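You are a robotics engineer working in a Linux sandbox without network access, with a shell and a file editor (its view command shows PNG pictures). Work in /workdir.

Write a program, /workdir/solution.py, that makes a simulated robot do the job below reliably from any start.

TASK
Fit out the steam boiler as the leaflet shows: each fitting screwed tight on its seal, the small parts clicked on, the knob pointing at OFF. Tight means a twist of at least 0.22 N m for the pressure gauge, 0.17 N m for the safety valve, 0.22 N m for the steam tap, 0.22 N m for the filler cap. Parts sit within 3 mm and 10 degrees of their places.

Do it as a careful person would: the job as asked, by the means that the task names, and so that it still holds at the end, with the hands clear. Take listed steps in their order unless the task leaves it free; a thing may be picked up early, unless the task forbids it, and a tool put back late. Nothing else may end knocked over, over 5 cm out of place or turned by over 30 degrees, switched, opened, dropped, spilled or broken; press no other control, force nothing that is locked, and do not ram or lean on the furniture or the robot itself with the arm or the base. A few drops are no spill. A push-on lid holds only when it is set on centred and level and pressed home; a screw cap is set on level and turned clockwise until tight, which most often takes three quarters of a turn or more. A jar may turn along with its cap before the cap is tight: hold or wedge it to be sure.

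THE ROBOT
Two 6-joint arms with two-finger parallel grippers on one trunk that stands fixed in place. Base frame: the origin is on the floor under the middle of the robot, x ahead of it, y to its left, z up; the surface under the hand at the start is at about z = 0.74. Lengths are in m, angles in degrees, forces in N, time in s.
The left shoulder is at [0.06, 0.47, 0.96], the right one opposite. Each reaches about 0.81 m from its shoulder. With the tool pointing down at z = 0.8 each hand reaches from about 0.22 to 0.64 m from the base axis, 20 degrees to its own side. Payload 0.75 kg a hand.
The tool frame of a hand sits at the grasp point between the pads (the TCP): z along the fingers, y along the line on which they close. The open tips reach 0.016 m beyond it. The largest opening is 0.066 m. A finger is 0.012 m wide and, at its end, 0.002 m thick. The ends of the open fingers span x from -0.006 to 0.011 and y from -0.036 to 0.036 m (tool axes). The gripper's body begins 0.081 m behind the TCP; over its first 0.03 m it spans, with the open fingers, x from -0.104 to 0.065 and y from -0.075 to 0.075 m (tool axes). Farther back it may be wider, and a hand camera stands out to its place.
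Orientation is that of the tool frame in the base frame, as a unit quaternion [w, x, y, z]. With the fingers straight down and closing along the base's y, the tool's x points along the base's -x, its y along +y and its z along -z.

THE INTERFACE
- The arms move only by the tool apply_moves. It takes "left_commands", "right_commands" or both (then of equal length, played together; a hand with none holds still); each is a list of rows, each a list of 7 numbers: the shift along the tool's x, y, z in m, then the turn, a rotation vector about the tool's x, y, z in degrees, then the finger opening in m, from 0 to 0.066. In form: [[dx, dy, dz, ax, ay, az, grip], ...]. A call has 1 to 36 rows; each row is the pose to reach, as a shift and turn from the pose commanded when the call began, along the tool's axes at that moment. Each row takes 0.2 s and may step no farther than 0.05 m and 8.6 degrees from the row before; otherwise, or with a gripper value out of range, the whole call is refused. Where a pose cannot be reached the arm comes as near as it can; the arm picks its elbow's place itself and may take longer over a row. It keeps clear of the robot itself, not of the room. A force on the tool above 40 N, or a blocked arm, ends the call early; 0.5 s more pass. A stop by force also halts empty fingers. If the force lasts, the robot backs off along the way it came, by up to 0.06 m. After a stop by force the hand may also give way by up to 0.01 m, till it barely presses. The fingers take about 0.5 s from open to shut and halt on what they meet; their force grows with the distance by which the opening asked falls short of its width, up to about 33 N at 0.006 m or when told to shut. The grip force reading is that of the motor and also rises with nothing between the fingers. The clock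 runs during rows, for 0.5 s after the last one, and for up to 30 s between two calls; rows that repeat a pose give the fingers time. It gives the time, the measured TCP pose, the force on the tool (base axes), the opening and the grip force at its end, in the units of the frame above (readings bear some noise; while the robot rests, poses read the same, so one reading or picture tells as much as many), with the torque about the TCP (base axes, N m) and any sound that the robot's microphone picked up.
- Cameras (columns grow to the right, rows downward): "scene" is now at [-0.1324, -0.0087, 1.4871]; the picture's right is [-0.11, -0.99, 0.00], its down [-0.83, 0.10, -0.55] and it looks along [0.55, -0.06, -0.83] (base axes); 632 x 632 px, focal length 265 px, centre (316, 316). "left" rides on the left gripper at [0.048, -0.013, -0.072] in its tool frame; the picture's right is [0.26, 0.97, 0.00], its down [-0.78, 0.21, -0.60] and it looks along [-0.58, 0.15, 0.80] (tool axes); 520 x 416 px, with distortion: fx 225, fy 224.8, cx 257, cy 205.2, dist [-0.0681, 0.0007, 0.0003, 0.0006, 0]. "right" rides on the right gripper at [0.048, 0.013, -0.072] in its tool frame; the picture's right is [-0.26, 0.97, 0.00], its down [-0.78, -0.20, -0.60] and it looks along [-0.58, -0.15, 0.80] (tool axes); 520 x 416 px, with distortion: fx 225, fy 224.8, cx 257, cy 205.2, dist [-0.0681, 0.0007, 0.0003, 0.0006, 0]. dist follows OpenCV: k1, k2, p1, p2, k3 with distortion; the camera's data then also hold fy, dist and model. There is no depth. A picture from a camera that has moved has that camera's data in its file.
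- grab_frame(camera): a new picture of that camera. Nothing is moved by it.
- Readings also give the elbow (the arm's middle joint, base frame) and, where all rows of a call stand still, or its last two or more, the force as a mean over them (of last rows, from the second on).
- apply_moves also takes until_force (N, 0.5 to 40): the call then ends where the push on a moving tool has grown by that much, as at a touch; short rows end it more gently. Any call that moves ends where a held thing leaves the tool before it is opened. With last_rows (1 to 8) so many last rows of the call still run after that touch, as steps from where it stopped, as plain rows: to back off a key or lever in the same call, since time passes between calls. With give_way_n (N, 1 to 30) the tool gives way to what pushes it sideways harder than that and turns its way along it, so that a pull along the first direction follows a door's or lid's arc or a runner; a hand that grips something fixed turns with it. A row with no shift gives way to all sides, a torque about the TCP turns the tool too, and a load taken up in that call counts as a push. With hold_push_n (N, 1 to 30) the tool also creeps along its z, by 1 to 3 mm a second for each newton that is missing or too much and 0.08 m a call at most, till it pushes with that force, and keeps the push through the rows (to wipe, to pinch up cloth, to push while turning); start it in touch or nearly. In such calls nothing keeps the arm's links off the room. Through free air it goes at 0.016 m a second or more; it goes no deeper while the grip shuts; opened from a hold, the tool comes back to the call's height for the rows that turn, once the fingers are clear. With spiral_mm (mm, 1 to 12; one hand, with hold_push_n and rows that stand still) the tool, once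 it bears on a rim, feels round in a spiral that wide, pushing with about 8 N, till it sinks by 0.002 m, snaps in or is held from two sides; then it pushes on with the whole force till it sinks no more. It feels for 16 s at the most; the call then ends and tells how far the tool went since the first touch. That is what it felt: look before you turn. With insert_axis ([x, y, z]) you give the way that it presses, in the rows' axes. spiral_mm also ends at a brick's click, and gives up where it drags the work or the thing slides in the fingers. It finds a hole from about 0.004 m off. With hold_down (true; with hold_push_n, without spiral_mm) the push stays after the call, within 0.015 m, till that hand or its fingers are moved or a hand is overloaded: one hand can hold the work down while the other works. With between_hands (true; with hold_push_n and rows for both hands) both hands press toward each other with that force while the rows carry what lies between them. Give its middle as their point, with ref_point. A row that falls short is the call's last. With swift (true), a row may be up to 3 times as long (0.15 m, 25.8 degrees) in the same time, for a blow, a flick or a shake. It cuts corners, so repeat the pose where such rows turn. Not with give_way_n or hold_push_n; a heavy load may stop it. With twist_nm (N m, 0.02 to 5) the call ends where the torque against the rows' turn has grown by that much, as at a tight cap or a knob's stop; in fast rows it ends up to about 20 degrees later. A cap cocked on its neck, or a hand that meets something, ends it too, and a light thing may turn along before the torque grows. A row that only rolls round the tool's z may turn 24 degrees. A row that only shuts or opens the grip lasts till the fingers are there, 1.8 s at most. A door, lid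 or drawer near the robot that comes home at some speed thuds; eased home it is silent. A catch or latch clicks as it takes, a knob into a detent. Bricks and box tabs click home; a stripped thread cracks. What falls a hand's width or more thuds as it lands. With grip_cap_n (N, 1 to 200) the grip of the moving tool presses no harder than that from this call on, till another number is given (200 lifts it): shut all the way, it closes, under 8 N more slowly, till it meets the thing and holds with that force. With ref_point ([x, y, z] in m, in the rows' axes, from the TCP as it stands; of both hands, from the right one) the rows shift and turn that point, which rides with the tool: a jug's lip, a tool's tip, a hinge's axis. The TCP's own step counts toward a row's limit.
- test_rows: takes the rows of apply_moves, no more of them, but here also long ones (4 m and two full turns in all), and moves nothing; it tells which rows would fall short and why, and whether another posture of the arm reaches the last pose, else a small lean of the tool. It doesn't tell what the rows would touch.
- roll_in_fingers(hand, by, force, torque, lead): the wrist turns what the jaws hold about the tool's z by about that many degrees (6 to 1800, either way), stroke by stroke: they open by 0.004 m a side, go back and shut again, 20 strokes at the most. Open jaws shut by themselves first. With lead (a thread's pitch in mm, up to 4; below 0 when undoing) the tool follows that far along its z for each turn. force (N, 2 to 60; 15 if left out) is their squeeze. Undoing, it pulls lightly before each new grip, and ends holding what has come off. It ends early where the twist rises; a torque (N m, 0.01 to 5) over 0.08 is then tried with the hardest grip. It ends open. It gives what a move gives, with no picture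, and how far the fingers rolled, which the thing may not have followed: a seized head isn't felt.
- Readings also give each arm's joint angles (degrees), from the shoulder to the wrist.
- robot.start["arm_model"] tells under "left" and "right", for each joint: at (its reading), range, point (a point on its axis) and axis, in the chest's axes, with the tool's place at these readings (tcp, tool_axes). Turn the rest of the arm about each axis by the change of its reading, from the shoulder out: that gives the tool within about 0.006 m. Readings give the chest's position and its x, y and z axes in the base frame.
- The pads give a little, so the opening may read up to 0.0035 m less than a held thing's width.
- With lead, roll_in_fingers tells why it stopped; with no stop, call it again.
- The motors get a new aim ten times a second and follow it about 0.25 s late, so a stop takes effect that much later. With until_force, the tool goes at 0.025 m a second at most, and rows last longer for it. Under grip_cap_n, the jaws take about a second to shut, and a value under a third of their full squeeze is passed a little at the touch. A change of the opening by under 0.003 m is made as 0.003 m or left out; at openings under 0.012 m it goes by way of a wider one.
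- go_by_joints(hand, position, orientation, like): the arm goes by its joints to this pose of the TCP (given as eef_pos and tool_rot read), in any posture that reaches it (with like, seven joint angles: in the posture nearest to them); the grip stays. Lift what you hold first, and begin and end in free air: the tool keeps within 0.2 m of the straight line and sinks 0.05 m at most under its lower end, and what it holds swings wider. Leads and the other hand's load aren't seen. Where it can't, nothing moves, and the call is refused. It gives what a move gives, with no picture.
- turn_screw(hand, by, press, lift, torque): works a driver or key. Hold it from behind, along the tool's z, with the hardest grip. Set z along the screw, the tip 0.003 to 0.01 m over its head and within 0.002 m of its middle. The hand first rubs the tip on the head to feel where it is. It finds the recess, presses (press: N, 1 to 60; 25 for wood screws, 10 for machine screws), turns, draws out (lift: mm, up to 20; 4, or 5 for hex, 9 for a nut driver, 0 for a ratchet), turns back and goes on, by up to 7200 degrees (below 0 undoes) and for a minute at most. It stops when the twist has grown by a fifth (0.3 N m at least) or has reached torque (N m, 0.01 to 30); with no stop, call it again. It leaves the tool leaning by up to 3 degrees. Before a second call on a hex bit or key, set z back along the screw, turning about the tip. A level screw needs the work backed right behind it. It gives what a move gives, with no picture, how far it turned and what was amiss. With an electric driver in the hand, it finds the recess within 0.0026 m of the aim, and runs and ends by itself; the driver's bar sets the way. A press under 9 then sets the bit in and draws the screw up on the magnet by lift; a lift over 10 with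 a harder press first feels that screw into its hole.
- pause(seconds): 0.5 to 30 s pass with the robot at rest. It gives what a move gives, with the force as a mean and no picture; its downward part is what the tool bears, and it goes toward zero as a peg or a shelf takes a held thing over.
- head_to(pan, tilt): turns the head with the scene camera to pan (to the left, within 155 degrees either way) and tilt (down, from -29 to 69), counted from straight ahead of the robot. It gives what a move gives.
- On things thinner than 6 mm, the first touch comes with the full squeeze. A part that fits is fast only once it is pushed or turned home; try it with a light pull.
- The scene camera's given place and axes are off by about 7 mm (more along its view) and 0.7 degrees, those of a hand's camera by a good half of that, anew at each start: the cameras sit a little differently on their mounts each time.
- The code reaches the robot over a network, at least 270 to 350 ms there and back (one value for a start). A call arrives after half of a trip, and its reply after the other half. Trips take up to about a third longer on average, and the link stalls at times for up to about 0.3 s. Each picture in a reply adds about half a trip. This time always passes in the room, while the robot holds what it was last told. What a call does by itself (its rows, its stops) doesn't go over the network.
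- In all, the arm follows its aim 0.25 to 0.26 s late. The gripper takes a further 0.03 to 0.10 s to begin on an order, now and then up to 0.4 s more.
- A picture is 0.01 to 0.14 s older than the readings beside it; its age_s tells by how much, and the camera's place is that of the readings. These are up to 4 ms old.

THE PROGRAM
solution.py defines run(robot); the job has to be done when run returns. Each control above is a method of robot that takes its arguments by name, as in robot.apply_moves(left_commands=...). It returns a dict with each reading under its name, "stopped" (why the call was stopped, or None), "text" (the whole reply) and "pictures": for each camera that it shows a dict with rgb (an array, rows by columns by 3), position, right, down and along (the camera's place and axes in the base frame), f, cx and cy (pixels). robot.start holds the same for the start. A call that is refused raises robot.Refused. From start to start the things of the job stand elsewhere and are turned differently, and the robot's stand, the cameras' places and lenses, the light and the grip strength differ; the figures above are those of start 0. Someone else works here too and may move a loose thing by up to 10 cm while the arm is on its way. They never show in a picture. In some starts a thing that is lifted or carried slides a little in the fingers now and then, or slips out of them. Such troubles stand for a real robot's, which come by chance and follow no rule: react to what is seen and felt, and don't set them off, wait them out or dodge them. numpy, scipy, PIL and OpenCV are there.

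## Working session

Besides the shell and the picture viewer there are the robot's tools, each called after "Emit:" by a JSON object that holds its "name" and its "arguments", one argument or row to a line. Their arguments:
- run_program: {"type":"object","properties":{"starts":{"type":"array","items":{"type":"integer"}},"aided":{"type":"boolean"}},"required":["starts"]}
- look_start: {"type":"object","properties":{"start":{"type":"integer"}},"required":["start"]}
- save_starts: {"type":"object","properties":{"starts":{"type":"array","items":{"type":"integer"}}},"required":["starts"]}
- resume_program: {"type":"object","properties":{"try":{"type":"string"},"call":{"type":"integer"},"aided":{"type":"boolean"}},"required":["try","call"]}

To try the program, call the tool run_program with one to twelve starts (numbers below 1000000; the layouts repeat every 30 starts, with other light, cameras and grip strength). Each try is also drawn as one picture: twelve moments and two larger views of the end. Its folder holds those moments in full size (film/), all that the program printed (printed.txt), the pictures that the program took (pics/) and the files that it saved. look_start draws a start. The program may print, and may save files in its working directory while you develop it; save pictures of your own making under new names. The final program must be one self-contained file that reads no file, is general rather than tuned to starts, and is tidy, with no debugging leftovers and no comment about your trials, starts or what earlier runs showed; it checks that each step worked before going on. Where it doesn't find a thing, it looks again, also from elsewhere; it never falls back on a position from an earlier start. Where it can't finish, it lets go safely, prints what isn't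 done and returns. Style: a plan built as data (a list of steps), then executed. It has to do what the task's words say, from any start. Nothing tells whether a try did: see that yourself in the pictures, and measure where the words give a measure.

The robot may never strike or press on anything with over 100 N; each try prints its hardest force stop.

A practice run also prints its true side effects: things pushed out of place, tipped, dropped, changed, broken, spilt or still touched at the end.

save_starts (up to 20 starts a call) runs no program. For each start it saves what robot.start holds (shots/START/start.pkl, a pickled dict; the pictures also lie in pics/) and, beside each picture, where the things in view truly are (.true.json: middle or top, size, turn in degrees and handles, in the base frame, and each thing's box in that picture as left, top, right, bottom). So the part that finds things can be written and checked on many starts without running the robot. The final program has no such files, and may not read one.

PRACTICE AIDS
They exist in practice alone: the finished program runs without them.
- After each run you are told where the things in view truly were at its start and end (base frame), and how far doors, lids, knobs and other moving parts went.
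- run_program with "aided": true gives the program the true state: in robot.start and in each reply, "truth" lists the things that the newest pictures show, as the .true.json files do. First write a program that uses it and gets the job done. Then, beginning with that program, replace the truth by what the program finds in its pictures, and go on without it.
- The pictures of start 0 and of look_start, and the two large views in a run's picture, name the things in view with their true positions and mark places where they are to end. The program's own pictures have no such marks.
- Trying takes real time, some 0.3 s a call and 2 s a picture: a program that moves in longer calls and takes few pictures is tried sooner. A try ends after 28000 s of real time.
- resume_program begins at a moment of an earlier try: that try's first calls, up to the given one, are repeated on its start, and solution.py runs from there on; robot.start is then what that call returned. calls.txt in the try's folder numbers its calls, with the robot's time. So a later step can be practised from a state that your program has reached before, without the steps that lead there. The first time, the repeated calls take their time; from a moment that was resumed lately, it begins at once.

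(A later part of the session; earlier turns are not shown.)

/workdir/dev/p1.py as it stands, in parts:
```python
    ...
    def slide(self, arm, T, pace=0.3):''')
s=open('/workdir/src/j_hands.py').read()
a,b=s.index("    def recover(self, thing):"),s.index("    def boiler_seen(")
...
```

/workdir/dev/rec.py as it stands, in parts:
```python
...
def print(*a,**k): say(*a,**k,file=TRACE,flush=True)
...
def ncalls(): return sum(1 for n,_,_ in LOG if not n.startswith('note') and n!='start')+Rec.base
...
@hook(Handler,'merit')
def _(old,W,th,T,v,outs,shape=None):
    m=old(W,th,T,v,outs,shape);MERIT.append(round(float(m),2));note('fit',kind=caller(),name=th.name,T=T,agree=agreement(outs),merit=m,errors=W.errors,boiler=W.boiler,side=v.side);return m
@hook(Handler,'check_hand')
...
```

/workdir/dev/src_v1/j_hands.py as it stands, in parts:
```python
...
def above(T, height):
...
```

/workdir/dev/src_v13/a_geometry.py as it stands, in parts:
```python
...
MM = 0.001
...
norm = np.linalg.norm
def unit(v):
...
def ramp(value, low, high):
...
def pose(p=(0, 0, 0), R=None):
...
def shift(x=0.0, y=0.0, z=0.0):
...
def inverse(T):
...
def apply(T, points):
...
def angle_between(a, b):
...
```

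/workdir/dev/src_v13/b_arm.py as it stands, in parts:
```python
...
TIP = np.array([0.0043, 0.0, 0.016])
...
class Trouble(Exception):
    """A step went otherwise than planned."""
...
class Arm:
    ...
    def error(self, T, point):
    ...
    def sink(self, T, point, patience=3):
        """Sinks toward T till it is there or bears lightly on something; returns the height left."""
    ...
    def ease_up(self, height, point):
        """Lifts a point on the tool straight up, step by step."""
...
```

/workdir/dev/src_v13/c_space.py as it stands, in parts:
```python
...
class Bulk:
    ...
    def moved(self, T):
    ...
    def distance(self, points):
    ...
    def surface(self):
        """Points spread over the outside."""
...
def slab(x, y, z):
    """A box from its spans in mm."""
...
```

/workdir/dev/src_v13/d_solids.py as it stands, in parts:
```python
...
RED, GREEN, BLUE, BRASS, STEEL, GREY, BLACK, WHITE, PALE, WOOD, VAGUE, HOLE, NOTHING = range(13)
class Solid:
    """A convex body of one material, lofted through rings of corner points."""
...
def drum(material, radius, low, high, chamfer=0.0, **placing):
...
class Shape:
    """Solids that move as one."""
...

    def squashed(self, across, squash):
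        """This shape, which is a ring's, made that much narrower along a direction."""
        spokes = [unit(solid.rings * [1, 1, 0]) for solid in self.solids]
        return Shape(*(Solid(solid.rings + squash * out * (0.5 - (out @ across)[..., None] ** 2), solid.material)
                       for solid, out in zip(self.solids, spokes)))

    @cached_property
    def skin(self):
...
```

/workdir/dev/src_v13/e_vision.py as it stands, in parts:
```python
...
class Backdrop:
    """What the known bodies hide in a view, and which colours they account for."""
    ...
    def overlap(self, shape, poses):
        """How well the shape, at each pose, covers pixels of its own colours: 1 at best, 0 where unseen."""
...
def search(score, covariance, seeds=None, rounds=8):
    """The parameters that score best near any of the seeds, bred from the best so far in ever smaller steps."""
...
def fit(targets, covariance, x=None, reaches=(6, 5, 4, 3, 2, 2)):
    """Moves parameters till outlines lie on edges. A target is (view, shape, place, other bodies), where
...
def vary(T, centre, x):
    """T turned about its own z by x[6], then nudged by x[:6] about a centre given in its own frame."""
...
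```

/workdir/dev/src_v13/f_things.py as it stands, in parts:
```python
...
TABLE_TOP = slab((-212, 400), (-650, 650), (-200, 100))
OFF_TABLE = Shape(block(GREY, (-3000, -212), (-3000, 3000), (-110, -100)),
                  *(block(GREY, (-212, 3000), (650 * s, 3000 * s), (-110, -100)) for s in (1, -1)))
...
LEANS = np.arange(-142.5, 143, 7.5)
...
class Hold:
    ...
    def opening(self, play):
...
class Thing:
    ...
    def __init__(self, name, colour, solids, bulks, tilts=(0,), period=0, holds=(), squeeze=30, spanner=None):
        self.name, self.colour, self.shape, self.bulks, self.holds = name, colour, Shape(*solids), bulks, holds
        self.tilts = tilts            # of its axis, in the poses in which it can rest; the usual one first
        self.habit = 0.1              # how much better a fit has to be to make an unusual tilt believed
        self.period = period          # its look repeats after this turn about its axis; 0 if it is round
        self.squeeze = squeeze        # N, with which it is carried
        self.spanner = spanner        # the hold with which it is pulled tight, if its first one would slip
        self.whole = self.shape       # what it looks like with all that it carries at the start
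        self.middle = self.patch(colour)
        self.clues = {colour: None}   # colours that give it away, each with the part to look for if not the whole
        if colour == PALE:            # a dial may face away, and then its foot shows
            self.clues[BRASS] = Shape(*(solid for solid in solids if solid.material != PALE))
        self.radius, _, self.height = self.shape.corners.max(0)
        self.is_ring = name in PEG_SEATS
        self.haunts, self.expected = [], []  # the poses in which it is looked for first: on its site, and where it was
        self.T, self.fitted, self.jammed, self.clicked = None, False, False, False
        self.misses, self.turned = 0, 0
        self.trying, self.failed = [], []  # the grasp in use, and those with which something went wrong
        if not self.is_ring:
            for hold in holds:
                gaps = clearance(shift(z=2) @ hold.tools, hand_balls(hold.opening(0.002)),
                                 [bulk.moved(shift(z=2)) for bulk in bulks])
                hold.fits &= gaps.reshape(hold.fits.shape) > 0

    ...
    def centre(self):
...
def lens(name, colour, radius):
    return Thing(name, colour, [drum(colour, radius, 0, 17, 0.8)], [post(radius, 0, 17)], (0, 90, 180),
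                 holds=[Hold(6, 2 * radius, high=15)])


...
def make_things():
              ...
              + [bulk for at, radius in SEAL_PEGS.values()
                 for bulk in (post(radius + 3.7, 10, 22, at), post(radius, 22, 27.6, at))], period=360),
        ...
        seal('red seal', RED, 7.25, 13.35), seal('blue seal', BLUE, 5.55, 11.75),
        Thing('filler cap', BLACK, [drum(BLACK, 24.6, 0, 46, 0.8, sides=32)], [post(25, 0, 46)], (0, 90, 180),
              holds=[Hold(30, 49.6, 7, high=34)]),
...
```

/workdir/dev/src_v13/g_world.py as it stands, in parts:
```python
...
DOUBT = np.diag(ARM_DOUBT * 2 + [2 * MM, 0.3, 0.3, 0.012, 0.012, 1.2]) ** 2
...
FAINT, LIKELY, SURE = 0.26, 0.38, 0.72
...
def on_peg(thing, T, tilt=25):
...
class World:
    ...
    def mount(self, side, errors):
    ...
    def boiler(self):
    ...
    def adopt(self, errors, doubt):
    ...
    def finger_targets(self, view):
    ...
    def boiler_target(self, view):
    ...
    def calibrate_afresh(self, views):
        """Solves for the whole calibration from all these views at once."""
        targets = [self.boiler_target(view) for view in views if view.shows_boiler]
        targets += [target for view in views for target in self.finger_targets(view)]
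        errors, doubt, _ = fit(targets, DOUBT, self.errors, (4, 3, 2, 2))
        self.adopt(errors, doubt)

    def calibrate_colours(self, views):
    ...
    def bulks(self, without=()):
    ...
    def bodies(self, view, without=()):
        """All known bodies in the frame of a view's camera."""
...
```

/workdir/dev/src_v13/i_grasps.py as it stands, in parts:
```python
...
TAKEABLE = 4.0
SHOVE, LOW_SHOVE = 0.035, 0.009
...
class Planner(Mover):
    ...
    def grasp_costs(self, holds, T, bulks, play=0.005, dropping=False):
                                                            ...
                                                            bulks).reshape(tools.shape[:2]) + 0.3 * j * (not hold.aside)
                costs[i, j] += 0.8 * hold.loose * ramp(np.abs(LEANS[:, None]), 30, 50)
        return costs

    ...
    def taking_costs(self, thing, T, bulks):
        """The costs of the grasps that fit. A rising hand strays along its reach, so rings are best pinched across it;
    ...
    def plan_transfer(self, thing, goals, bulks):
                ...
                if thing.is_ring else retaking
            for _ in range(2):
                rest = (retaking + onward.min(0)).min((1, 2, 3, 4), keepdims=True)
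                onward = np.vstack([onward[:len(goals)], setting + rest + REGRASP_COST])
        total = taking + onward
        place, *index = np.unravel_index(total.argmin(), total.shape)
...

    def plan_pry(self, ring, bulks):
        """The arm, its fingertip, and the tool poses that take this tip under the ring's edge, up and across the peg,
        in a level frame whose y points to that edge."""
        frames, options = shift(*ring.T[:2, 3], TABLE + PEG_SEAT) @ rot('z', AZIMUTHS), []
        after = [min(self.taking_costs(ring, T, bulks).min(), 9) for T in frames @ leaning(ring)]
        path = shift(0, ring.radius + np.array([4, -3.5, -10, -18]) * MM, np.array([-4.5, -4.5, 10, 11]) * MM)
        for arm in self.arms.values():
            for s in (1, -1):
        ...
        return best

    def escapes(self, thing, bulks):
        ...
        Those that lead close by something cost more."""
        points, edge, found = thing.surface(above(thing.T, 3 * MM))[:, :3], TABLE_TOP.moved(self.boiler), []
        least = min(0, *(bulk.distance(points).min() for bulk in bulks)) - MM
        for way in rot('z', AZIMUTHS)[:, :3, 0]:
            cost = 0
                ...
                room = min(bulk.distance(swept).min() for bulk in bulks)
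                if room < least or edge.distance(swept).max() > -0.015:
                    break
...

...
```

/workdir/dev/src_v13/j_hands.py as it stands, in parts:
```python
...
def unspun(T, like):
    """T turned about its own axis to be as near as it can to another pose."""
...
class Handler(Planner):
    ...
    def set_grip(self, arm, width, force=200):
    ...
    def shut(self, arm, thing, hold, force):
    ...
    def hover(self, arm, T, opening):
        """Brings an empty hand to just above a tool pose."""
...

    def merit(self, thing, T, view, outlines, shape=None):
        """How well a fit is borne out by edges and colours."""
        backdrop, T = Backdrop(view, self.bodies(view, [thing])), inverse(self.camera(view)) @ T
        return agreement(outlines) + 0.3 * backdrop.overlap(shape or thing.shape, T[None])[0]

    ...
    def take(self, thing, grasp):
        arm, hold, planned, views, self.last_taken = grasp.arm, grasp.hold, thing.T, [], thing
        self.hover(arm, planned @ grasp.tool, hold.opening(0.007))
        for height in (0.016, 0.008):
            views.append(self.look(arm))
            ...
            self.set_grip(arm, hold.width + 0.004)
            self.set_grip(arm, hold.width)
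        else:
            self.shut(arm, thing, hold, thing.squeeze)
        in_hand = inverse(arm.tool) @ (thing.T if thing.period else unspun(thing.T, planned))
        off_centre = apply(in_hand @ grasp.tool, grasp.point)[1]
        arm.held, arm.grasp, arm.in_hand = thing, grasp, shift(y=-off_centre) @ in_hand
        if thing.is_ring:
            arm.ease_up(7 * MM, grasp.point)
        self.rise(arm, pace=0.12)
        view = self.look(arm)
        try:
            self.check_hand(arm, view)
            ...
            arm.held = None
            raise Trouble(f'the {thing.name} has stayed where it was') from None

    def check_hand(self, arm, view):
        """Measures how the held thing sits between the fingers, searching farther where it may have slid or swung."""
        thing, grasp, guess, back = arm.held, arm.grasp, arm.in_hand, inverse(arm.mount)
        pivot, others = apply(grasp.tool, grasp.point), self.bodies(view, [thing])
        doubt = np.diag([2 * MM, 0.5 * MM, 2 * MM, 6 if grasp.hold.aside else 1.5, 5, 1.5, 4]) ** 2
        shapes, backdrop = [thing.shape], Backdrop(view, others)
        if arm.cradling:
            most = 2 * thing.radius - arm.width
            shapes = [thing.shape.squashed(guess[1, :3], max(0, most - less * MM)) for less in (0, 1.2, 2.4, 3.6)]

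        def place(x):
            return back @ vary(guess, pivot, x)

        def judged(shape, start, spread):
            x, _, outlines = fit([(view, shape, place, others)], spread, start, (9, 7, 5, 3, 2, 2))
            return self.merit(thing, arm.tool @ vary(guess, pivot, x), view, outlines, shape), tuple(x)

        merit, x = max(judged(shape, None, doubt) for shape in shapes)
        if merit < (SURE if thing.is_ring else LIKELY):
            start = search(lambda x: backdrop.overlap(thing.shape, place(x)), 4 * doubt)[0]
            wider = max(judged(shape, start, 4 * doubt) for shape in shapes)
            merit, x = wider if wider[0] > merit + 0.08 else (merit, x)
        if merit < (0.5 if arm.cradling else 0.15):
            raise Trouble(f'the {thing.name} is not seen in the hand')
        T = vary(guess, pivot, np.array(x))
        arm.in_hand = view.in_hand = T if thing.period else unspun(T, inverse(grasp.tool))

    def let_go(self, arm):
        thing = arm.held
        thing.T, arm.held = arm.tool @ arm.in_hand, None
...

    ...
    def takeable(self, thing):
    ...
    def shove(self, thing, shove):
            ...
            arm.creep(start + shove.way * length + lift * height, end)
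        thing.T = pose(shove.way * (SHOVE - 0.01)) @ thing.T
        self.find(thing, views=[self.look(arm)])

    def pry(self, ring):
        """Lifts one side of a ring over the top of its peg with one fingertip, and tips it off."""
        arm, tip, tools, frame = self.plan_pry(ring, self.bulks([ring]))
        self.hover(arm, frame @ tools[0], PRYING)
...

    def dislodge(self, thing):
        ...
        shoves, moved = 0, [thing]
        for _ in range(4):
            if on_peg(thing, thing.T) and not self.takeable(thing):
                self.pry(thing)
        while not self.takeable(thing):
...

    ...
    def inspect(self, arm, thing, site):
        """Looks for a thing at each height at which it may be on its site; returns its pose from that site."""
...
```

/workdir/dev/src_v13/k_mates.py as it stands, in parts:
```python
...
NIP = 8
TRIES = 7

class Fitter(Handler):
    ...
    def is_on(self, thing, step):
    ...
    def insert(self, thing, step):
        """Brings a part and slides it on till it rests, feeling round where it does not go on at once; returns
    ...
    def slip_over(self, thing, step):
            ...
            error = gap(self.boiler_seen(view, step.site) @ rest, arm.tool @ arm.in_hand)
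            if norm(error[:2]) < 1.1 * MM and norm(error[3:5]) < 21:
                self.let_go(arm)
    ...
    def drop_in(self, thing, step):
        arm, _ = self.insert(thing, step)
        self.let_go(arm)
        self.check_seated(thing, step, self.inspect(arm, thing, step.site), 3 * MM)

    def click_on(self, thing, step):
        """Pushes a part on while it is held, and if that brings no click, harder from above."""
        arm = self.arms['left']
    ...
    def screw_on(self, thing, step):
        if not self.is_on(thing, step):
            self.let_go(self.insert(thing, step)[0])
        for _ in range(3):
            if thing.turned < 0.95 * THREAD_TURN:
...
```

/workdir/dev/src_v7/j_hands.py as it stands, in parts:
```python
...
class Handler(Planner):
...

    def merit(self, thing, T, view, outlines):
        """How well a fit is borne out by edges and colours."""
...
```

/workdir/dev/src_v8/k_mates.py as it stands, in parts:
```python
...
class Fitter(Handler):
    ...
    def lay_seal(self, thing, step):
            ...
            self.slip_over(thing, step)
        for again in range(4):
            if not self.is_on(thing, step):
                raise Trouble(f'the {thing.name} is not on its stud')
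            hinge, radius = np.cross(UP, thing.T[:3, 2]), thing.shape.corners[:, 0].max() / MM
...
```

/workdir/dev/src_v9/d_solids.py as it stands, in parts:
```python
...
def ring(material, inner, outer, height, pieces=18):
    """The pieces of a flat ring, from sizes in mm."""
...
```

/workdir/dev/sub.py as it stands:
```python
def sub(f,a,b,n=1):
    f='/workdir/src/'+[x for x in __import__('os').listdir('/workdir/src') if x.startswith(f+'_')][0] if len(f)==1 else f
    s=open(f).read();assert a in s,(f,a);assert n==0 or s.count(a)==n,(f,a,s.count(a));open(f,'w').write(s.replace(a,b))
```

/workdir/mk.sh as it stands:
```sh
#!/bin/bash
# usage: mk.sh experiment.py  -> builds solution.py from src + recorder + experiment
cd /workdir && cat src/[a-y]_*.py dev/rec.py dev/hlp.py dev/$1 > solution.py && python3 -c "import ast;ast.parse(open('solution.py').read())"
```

```bash
cd /workdir/dev && cat > /tmp/ed1.py <<'EOF'
from sub import sub
sub('g','''        targets = [self.boiler_target(view) for view in views if view.shows_boiler]
        targets += [target for view in views for target in self.finger_targets(view)]
        errors, doubt, _ = fit(targets, DOUBT, self.errors, (4, 3, 2, 2))
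        self.adopt(errors, doubt)
''','''        for _ in range(2):
            targets = [target for view in views for target in (self.boiler_target(view), *self.finger_targets(view))]
            self.adopt(*fit(targets, DOUBT, self.errors, (10, 7, 4, 3, 2, 2))[:2])
''')
sub('d','''    def squashed(self, across, squash):
        """This shape, which is a ring's, made that much narrower along a direction."""
        spokes = [unit(solid.rings * [1, 1, 0]) for solid in self.solids]
        return Shape(*(Solid(solid.rings + squash * out * (0.5 - (out @ across)[..., None] ** 2), solid.material)
                       for solid, out in zip(self.solids, spokes)))

''','')
sub('j','''    def merit(self, thing, T, view, outlines, shape=None):''','''    def merit(self, thing, T, view, outlines):''')
sub('j','backdrop.overlap(shape or thing.shape, T[None])[0]','backdrop.overlap(thing.shape, T[None])[0]')
s=open('/workdir/src/j_hands.py').read()
a=s.index('    def check_hand(');b=s.index('    def let_go(')
s=s[:a]+'''    def check_hand(self, arm, view):
        """Measures how the held thing sits between the fingers, searching farther where it may have slid or swung.
        A squat thing that is seen end on does not show its tilt, and a cradled ring cannot be beyond the tips."""
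        thing, grasp, guess, back = arm.held, arm.grasp, arm.in_hand, inverse(arm.mount)
        pivot, others, eye = apply(grasp.tool, grasp.point), self.bodies(view, [thing]), arm.mount[:3, 3]
        tipping = np.array([6 if grasp.hold.aside else 1.5, 5, 1.5])
        if thing.tilts[0] == 0 and not thing.is_ring:
            tipping *= 0.01 + ramp(angle_between(guess[:3, 2], eye - guess[:3, 3]), 30, 42)
        doubt, backdrop = np.diag([2 * MM, 0.5 * MM, 2 * MM, *tipping, 4]) ** 2, Backdrop(view, others)

        def place(x):
            return back @ vary(guess, pivot, x)

        def judged(start, spread):
            x, _, outlines = fit([(view, thing.shape, place, others)], spread, start, (9, 7, 5, 3, 2, 2))
            return self.merit(thing, arm.tool @ vary(guess, pivot, x), view, outlines), vary(guess, pivot, x)

        merit, T = judged(None, doubt)
        if merit < (SURE if thing.is_ring else LIKELY):
            wider = judged(search(lambda x: backdrop.overlap(thing.shape, place(x)), 4 * doubt)[0], 4 * doubt)
            merit, T = wider if wider[0] > merit + 0.08 else (merit, T)
        if merit < (0.5 if arm.cradling else 0.15):
            raise Trouble(f'the {thing.name} is not seen in the hand')
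        if arm.cradling:
            ray = apply(T, thing.middle) - eye
            T = pose(ray * min(0, (TIP[2] - eye[2]) / ray[2] - 1)) @ T
        arm.in_hand = view.in_hand = T if thing.period else unspun(T, inverse(grasp.tool))

'''+s[b:]
open('/workdir/src/j_hands.py','w').write(s)
sub('i','0.8 * hold.loose * ramp(np.abs(LEANS[:, None]), 30, 50)','0.8 * hold.loose * ramp(np.abs(LEANS[:, None] + 15), 15, 35)  # the camera should face it')
sub('k','''        for _ in range(4):
            arm.sink(above(target, -MM), arm.in_hand[:3, 3], patience=2)
''','''        for again in range(4):
            left = arm.sink(above(target, -2.5 * MM if arm.cradling else -MM), arm.in_hand[:3, 3], patience=2)
''')
sub('k','if norm(error[:2]) < 1.1 * MM and norm(error[3:5]) < 21:','if norm(error[:2]) < 1.1 * MM and norm(error[3:5]) < 21 and (again or left < 1.5 * MM):')
# pry
sub('i','def plan_pry(self, ring, bulks):','def plan_pry(self, ring, under, bulks):')
sub('i','''take this tip under the ring's edge, up and across the peg,
        in a level frame''','''take this tip that far under the ring's edge, up and across
        the peg, in a level frame''')
sub('i','''        path = shift(0, ring.radius + np.array([4, -3.5, -10, -18]) * MM, np.array([-4.5, -4.5, 10, 11]) * MM)
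''','''        path = shift(0, ring.radius - np.array([-4 * MM, under, under + 3.5 * MM, 0.018]),
                     np.repeat([-4.5 * MM, max(0.011, 0.7 * ring.radius)], 2))
''')
sub('j','def pry(self, ring):','def pry(self, ring, under):')
sub('j','self.plan_pry(ring, self.bulks([ring]))','self.plan_pry(ring, under, self.bulks([ring]))')
sub('j','''        for _ in range(4):
            if on_peg(thing, thing.T) and not self.takeable(thing):
                self.pry(thing)''','''        for under in np.linspace(4, 7.6, 4) * MM:
            if on_peg(thing, thing.T) and not self.takeable(thing):
                self.pry(thing, under)''')
# rolled holds
sub('j','''            self.set_grip(arm, hold.width)
        else:
''','''            self.set_grip(arm, hold.width)
        elif hold.roll:  # a wedged ring would kick back under the full squeeze
            self.set_grip(arm, 3.1 * MM)
        else:
''')
sub('j','''            arm.ease_up(7 * MM, grasp.point)
''','''            arm.ease_up(7 * MM, grasp.point)
        if hold.roll:
            self.shut(arm, thing, hold, thing.squeeze)
''')
# escapes
sub('f','''OFF_TABLE = Shape(''','''BOILER_TOP = slab((-85, 95), (-142, 142), (-100, 200))
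OFF_TABLE = Shape(''')
sub('i','''        points, edge, found = thing.surface(above(thing.T, 3 * MM))[:, :3], TABLE_TOP.moved(self.boiler), []
        least = min(0, *(bulk.distance(points).min() for bulk in bulks)) - MM
''','''        points, found = thing.surface(above(thing.T, 3 * MM))[:, :3], []
        edge = (BOILER_TOP if thing.centre[2] > self.boiler[2, 3] else TABLE_TOP).moved(self.boiler)
        least = min(0, *(bulk.distance(points).min() for bulk in bulks)) - MM
        brink = max(-0.015, edge.distance(points).max())
''')
sub('i','edge.distance(swept).max() > -0.015:','edge.distance(swept).max() > brink:')
sub('f','''        self.trying, self.failed = [], []  # the grasp in use, and those with which something went wrong
''','''        self.trying, self.failed = [], []  # the grasp in use, and those with which something went wrong
        self.tried_at = []                 # the places at which it has not come up since it was last held
''')
sub('j','''        self.hover(arm, planned @ grasp.tool, hold.opening(0.007))
''','''        thing.tried_at.append(thing.centre)
        self.hover(arm, planned @ grasp.tool, hold.opening(0.007))
''')
sub('j','''            raise Trouble(f'the {thing.name} has stayed where it was') from None
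''','''            raise Trouble(f'the {thing.name} has stayed where it was') from None
        thing.tried_at = []
''')
sub('j','''        return thing.T is not None and not thing.fitted \\
            and self.taking_costs(thing, thing.T, self.bulks([thing])).min() < TAKEABLE
''','''        """Whether a hand has an easy grasp on a loose thing, which has not already failed twice where it lies."""
        if thing.T is None or thing.fitted:
            return False
        stubborn = sum(norm(place - thing.centre) < 0.008 for place in thing.tried_at) > 1 and not on_peg(thing, thing.T)
        return not stubborn and self.taking_costs(thing, thing.T, self.bulks([thing])).min() < TAKEABLE
''')
sub('k','''            self.let_go(self.insert(thing, step)[0])
''','''            arm, _ = self.insert(thing, step)
            self.let_go(arm)
            self.inspect(arm, thing, step.site)
        if not self.is_on(thing, step):
            raise Trouble(f'the {thing.name} does not stand on its thread')
''')
sub('f',"[drum(colour, radius, 0, 17, 0.8)]","[drum(colour, radius - 0.2, 0, 17, 1.5)]")
sub('f',"drum(BLACK, 24.6, 0, 46, 0.8, sides=32)","drum(BLACK, 25, 0, 46, 0.8, sides=32)")
sub('k','TRIES = 7','TRIES = 10')
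sub('/workdir/dev/rec.py','def _(old,W,th,T,v,outs,shape=None):\n    m=old(W,th,T,v,outs,shape)','def _(old,W,th,T,v,outs):\n    m=old(W,th,T,v,outs)')
EOF
python /tmp/ed1.py 2>&1 || PYTHONPATH=. python /tmp/ed1.py; grep -n "pry" rec.py hlp.py e30.py e27.py; cat hlp.py e30.py e27.py
```

```text
Traceback (most recent call last):
  File "/tmp/ed1.py", line 1, in <module>
    from sub import sub
ModuleNotFoundError: No module named 'sub'
hlp.py:23:@hook(Handler,'pry')
hlp.py:25:    print(' pry %s c%d'%(th.name,ncalls()),tr(W,th.name),tr(W,'seal board'))
def fresh(robot,ck=None):
    W=Fitter(robot)
    if ck: load(W,ck)
    else: W.survey();save(W,'survey');print('missing',[n for n,t in W.things.items() if t.T is None])
    return W
def held(W): return W.arms['left' if W.arms['left'].held else 'right']
def simple(W,names=None,stop=False,limit=5500,plan=None):
    out=[];broken=set()
    for step in plan or PLAN:
        ready=step.action is Fitter.lay_ready;tag=('ready ' if ready else '')+step.part
        if (names is None or step.part in names) and not W.things[step.part].fitted and W.robot.time<limit and step.site not in broken:
            c=ncalls();print('==',tag,'t%.0f c%d'%(W.robot.time,c));CUR[0]=step.part
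            try:
                ok=W.carry_out(step)
                if ok and ncalls()>c: save(W,tag.replace(' ','_'))
                if not ok: print('FAILED',tag);attempt(W.withdraw)
            except Exception: print(traceback.format_exc());ok=False;out.append('EXC')
            if not ok: broken.add(step.site)
            if not ok or W.things[step.part].misses or ready and ncalls()>c: out.append('%s %s'%(tag,'FAILED' if not ok else '+%d'%W.things[step.part].misses))
            if stop and not ok: break
    attempt(W.withdraw);s='END t%.0f cpu %.0f c%d %s'%(W.robot.time,time.process_time(),ncalls(),'; '.join(out));say(s);print(s)
NAMES=[s.part for s in FITTING]
@hook(Handler,'pry')
def _(old,W,th):
    print(' pry %s c%d'%(th.name,ncalls()),tr(W,th.name),tr(W,'seal board'))
    try: old(W,th)
    finally: print('  pried c%d'%ncalls(),None if th.T is None else ((th.centre*1e3).round(),round(tilt_of(th.T))),tr(W,th.name),tr(W,'seal board'))
@hook(Arm,'creep')
def _(old,arm,g,p):
    far=norm((g-apply(arm.tool,p))[:2]);c=ncalls();Z=[];st=arm.step_to
    def f(*a): st(*a);Z.append(round((apply(arm.tool,p)-g)[2]*1e3))
    arm.step_to=f
    try: old(arm,g,p)
    finally: del arm.step_to
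    if far>.02: print('   creep c%d'%ncalls(),((apply(arm.tool,p)-g)*1e3).round(),Z,'F%.0f'%norm(arm.force))
def main(robot):
    global TRIES;TRIES=4
    simple(fresh(robot),plan=FITTING[:4],limit=1000)
def main(robot):
    global VERBOSE,TRIES;VERBOSE=False;TRIES=6
    simple(fresh(robot))
```

```bash
cd /workdir/dev && python - <<'EOF'
from sub import sub
sub('j','''        thing.T = pose(shove.way * (SHOVE - 0.01)) @ thing.T
''','''        thing.T, thing.tried_at = pose(shove.way * (SHOVE - 0.01)) @ thing.T, []
''')
sub('f',"# the places at which it has not come up since it was last held","# where it has not come up since it was last held or shoved")
sub('/workdir/dev/hlp.py',"def _(old,W,th):\n    print(' pry %s c%d'%(th.name,ncalls())","def _(old,W,th,under):\n    print(' pry %s c%d'%(th.name,ncalls())")
sub('/workdir/dev/hlp.py',"try: old(W,th)\n","try: old(W,th,under)\n")
EOF
cd /workdir && diff -r src dev/src_v13 | grep -c '^[<>]' && ./mk.sh e30.py && python -c "import solution" && cat dev/pr.py dev/sl.py
```

```text
108
import sys,re,glob,numpy as np
for f in sorted(glob.glob('/workdir/runs/%s*/trace.txt'%sys.argv[1])):
    L=open(f).read().split('\n');out=[]
    for i,l in enumerate(L):
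        if l.startswith(' pry '):
            m=next(x for x in L[i:] if x.startswith('  pried'))
            g=lambda s:[(np.array(eval(a)),float(b),float(c)) for a,b,c in re.findall(r'(\[[-\d., ]+\]) y([-\d.]+) t(\d+)',s)]
            a,b=g(l),g(m)
            if len(a)==2==len(b): out.append('%s%s t%d b%d'%(l.split()[1][:2],'+' if np.linalg.norm((b[0][0]-b[1][0]-a[0][0]+a[1][0]))>.004 or b[0][2]>5 else '-',b[0][2],np.linalg.norm(b[1][0]-a[1][0])*1e3))
    print(f.split('/')[3],' | '.join(out[:9]))
import sys,re,glob,numpy as np,collections
D=collections.defaultdict(list)
for f in sorted(sum((glob.glob('/workdir/runs/%s*/trace.txt'%a) for a in sys.argv[1:]),[])):
    part=None;last=None;n=0
    for l in open(f):
        if l.startswith('=='): part=re.match(r'== (.*) t\d',l)[1]
        if l.startswith(' take'): lean=re.search(r'lean (\d+)',l)[1];n=0;last=None
        if l.startswith('  sink'): last=l;n+=1
        if l.startswith('  seat') and last and part.endswith('seal'):
            e=np.array(re.search(r'\[(.*?)\]',last)[1].split(),float);m=re.search(r', (0\.\d+)\] y\S+ t(\d+)',last);o=re.search(r', (0\.\d+)\] y\S+ t(\d+)',l)
            if m and o:
                t=min(int(o[2]),180-int(o[2]));D[part].append('%s%.0f>%.0f/%d%s'%('*'*(n-1),float(m[1])*1e3-800,float(o[1])*1e3-800,t,' <<%s e%.1f L%s>>'%(f.split('/')[3].replace('_start','/'),np.hypot(*e[:2]),lean) if t>24 else ''))
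            last=None
for p,v in D.items(): print(p,len(v),' '.join(v))
```

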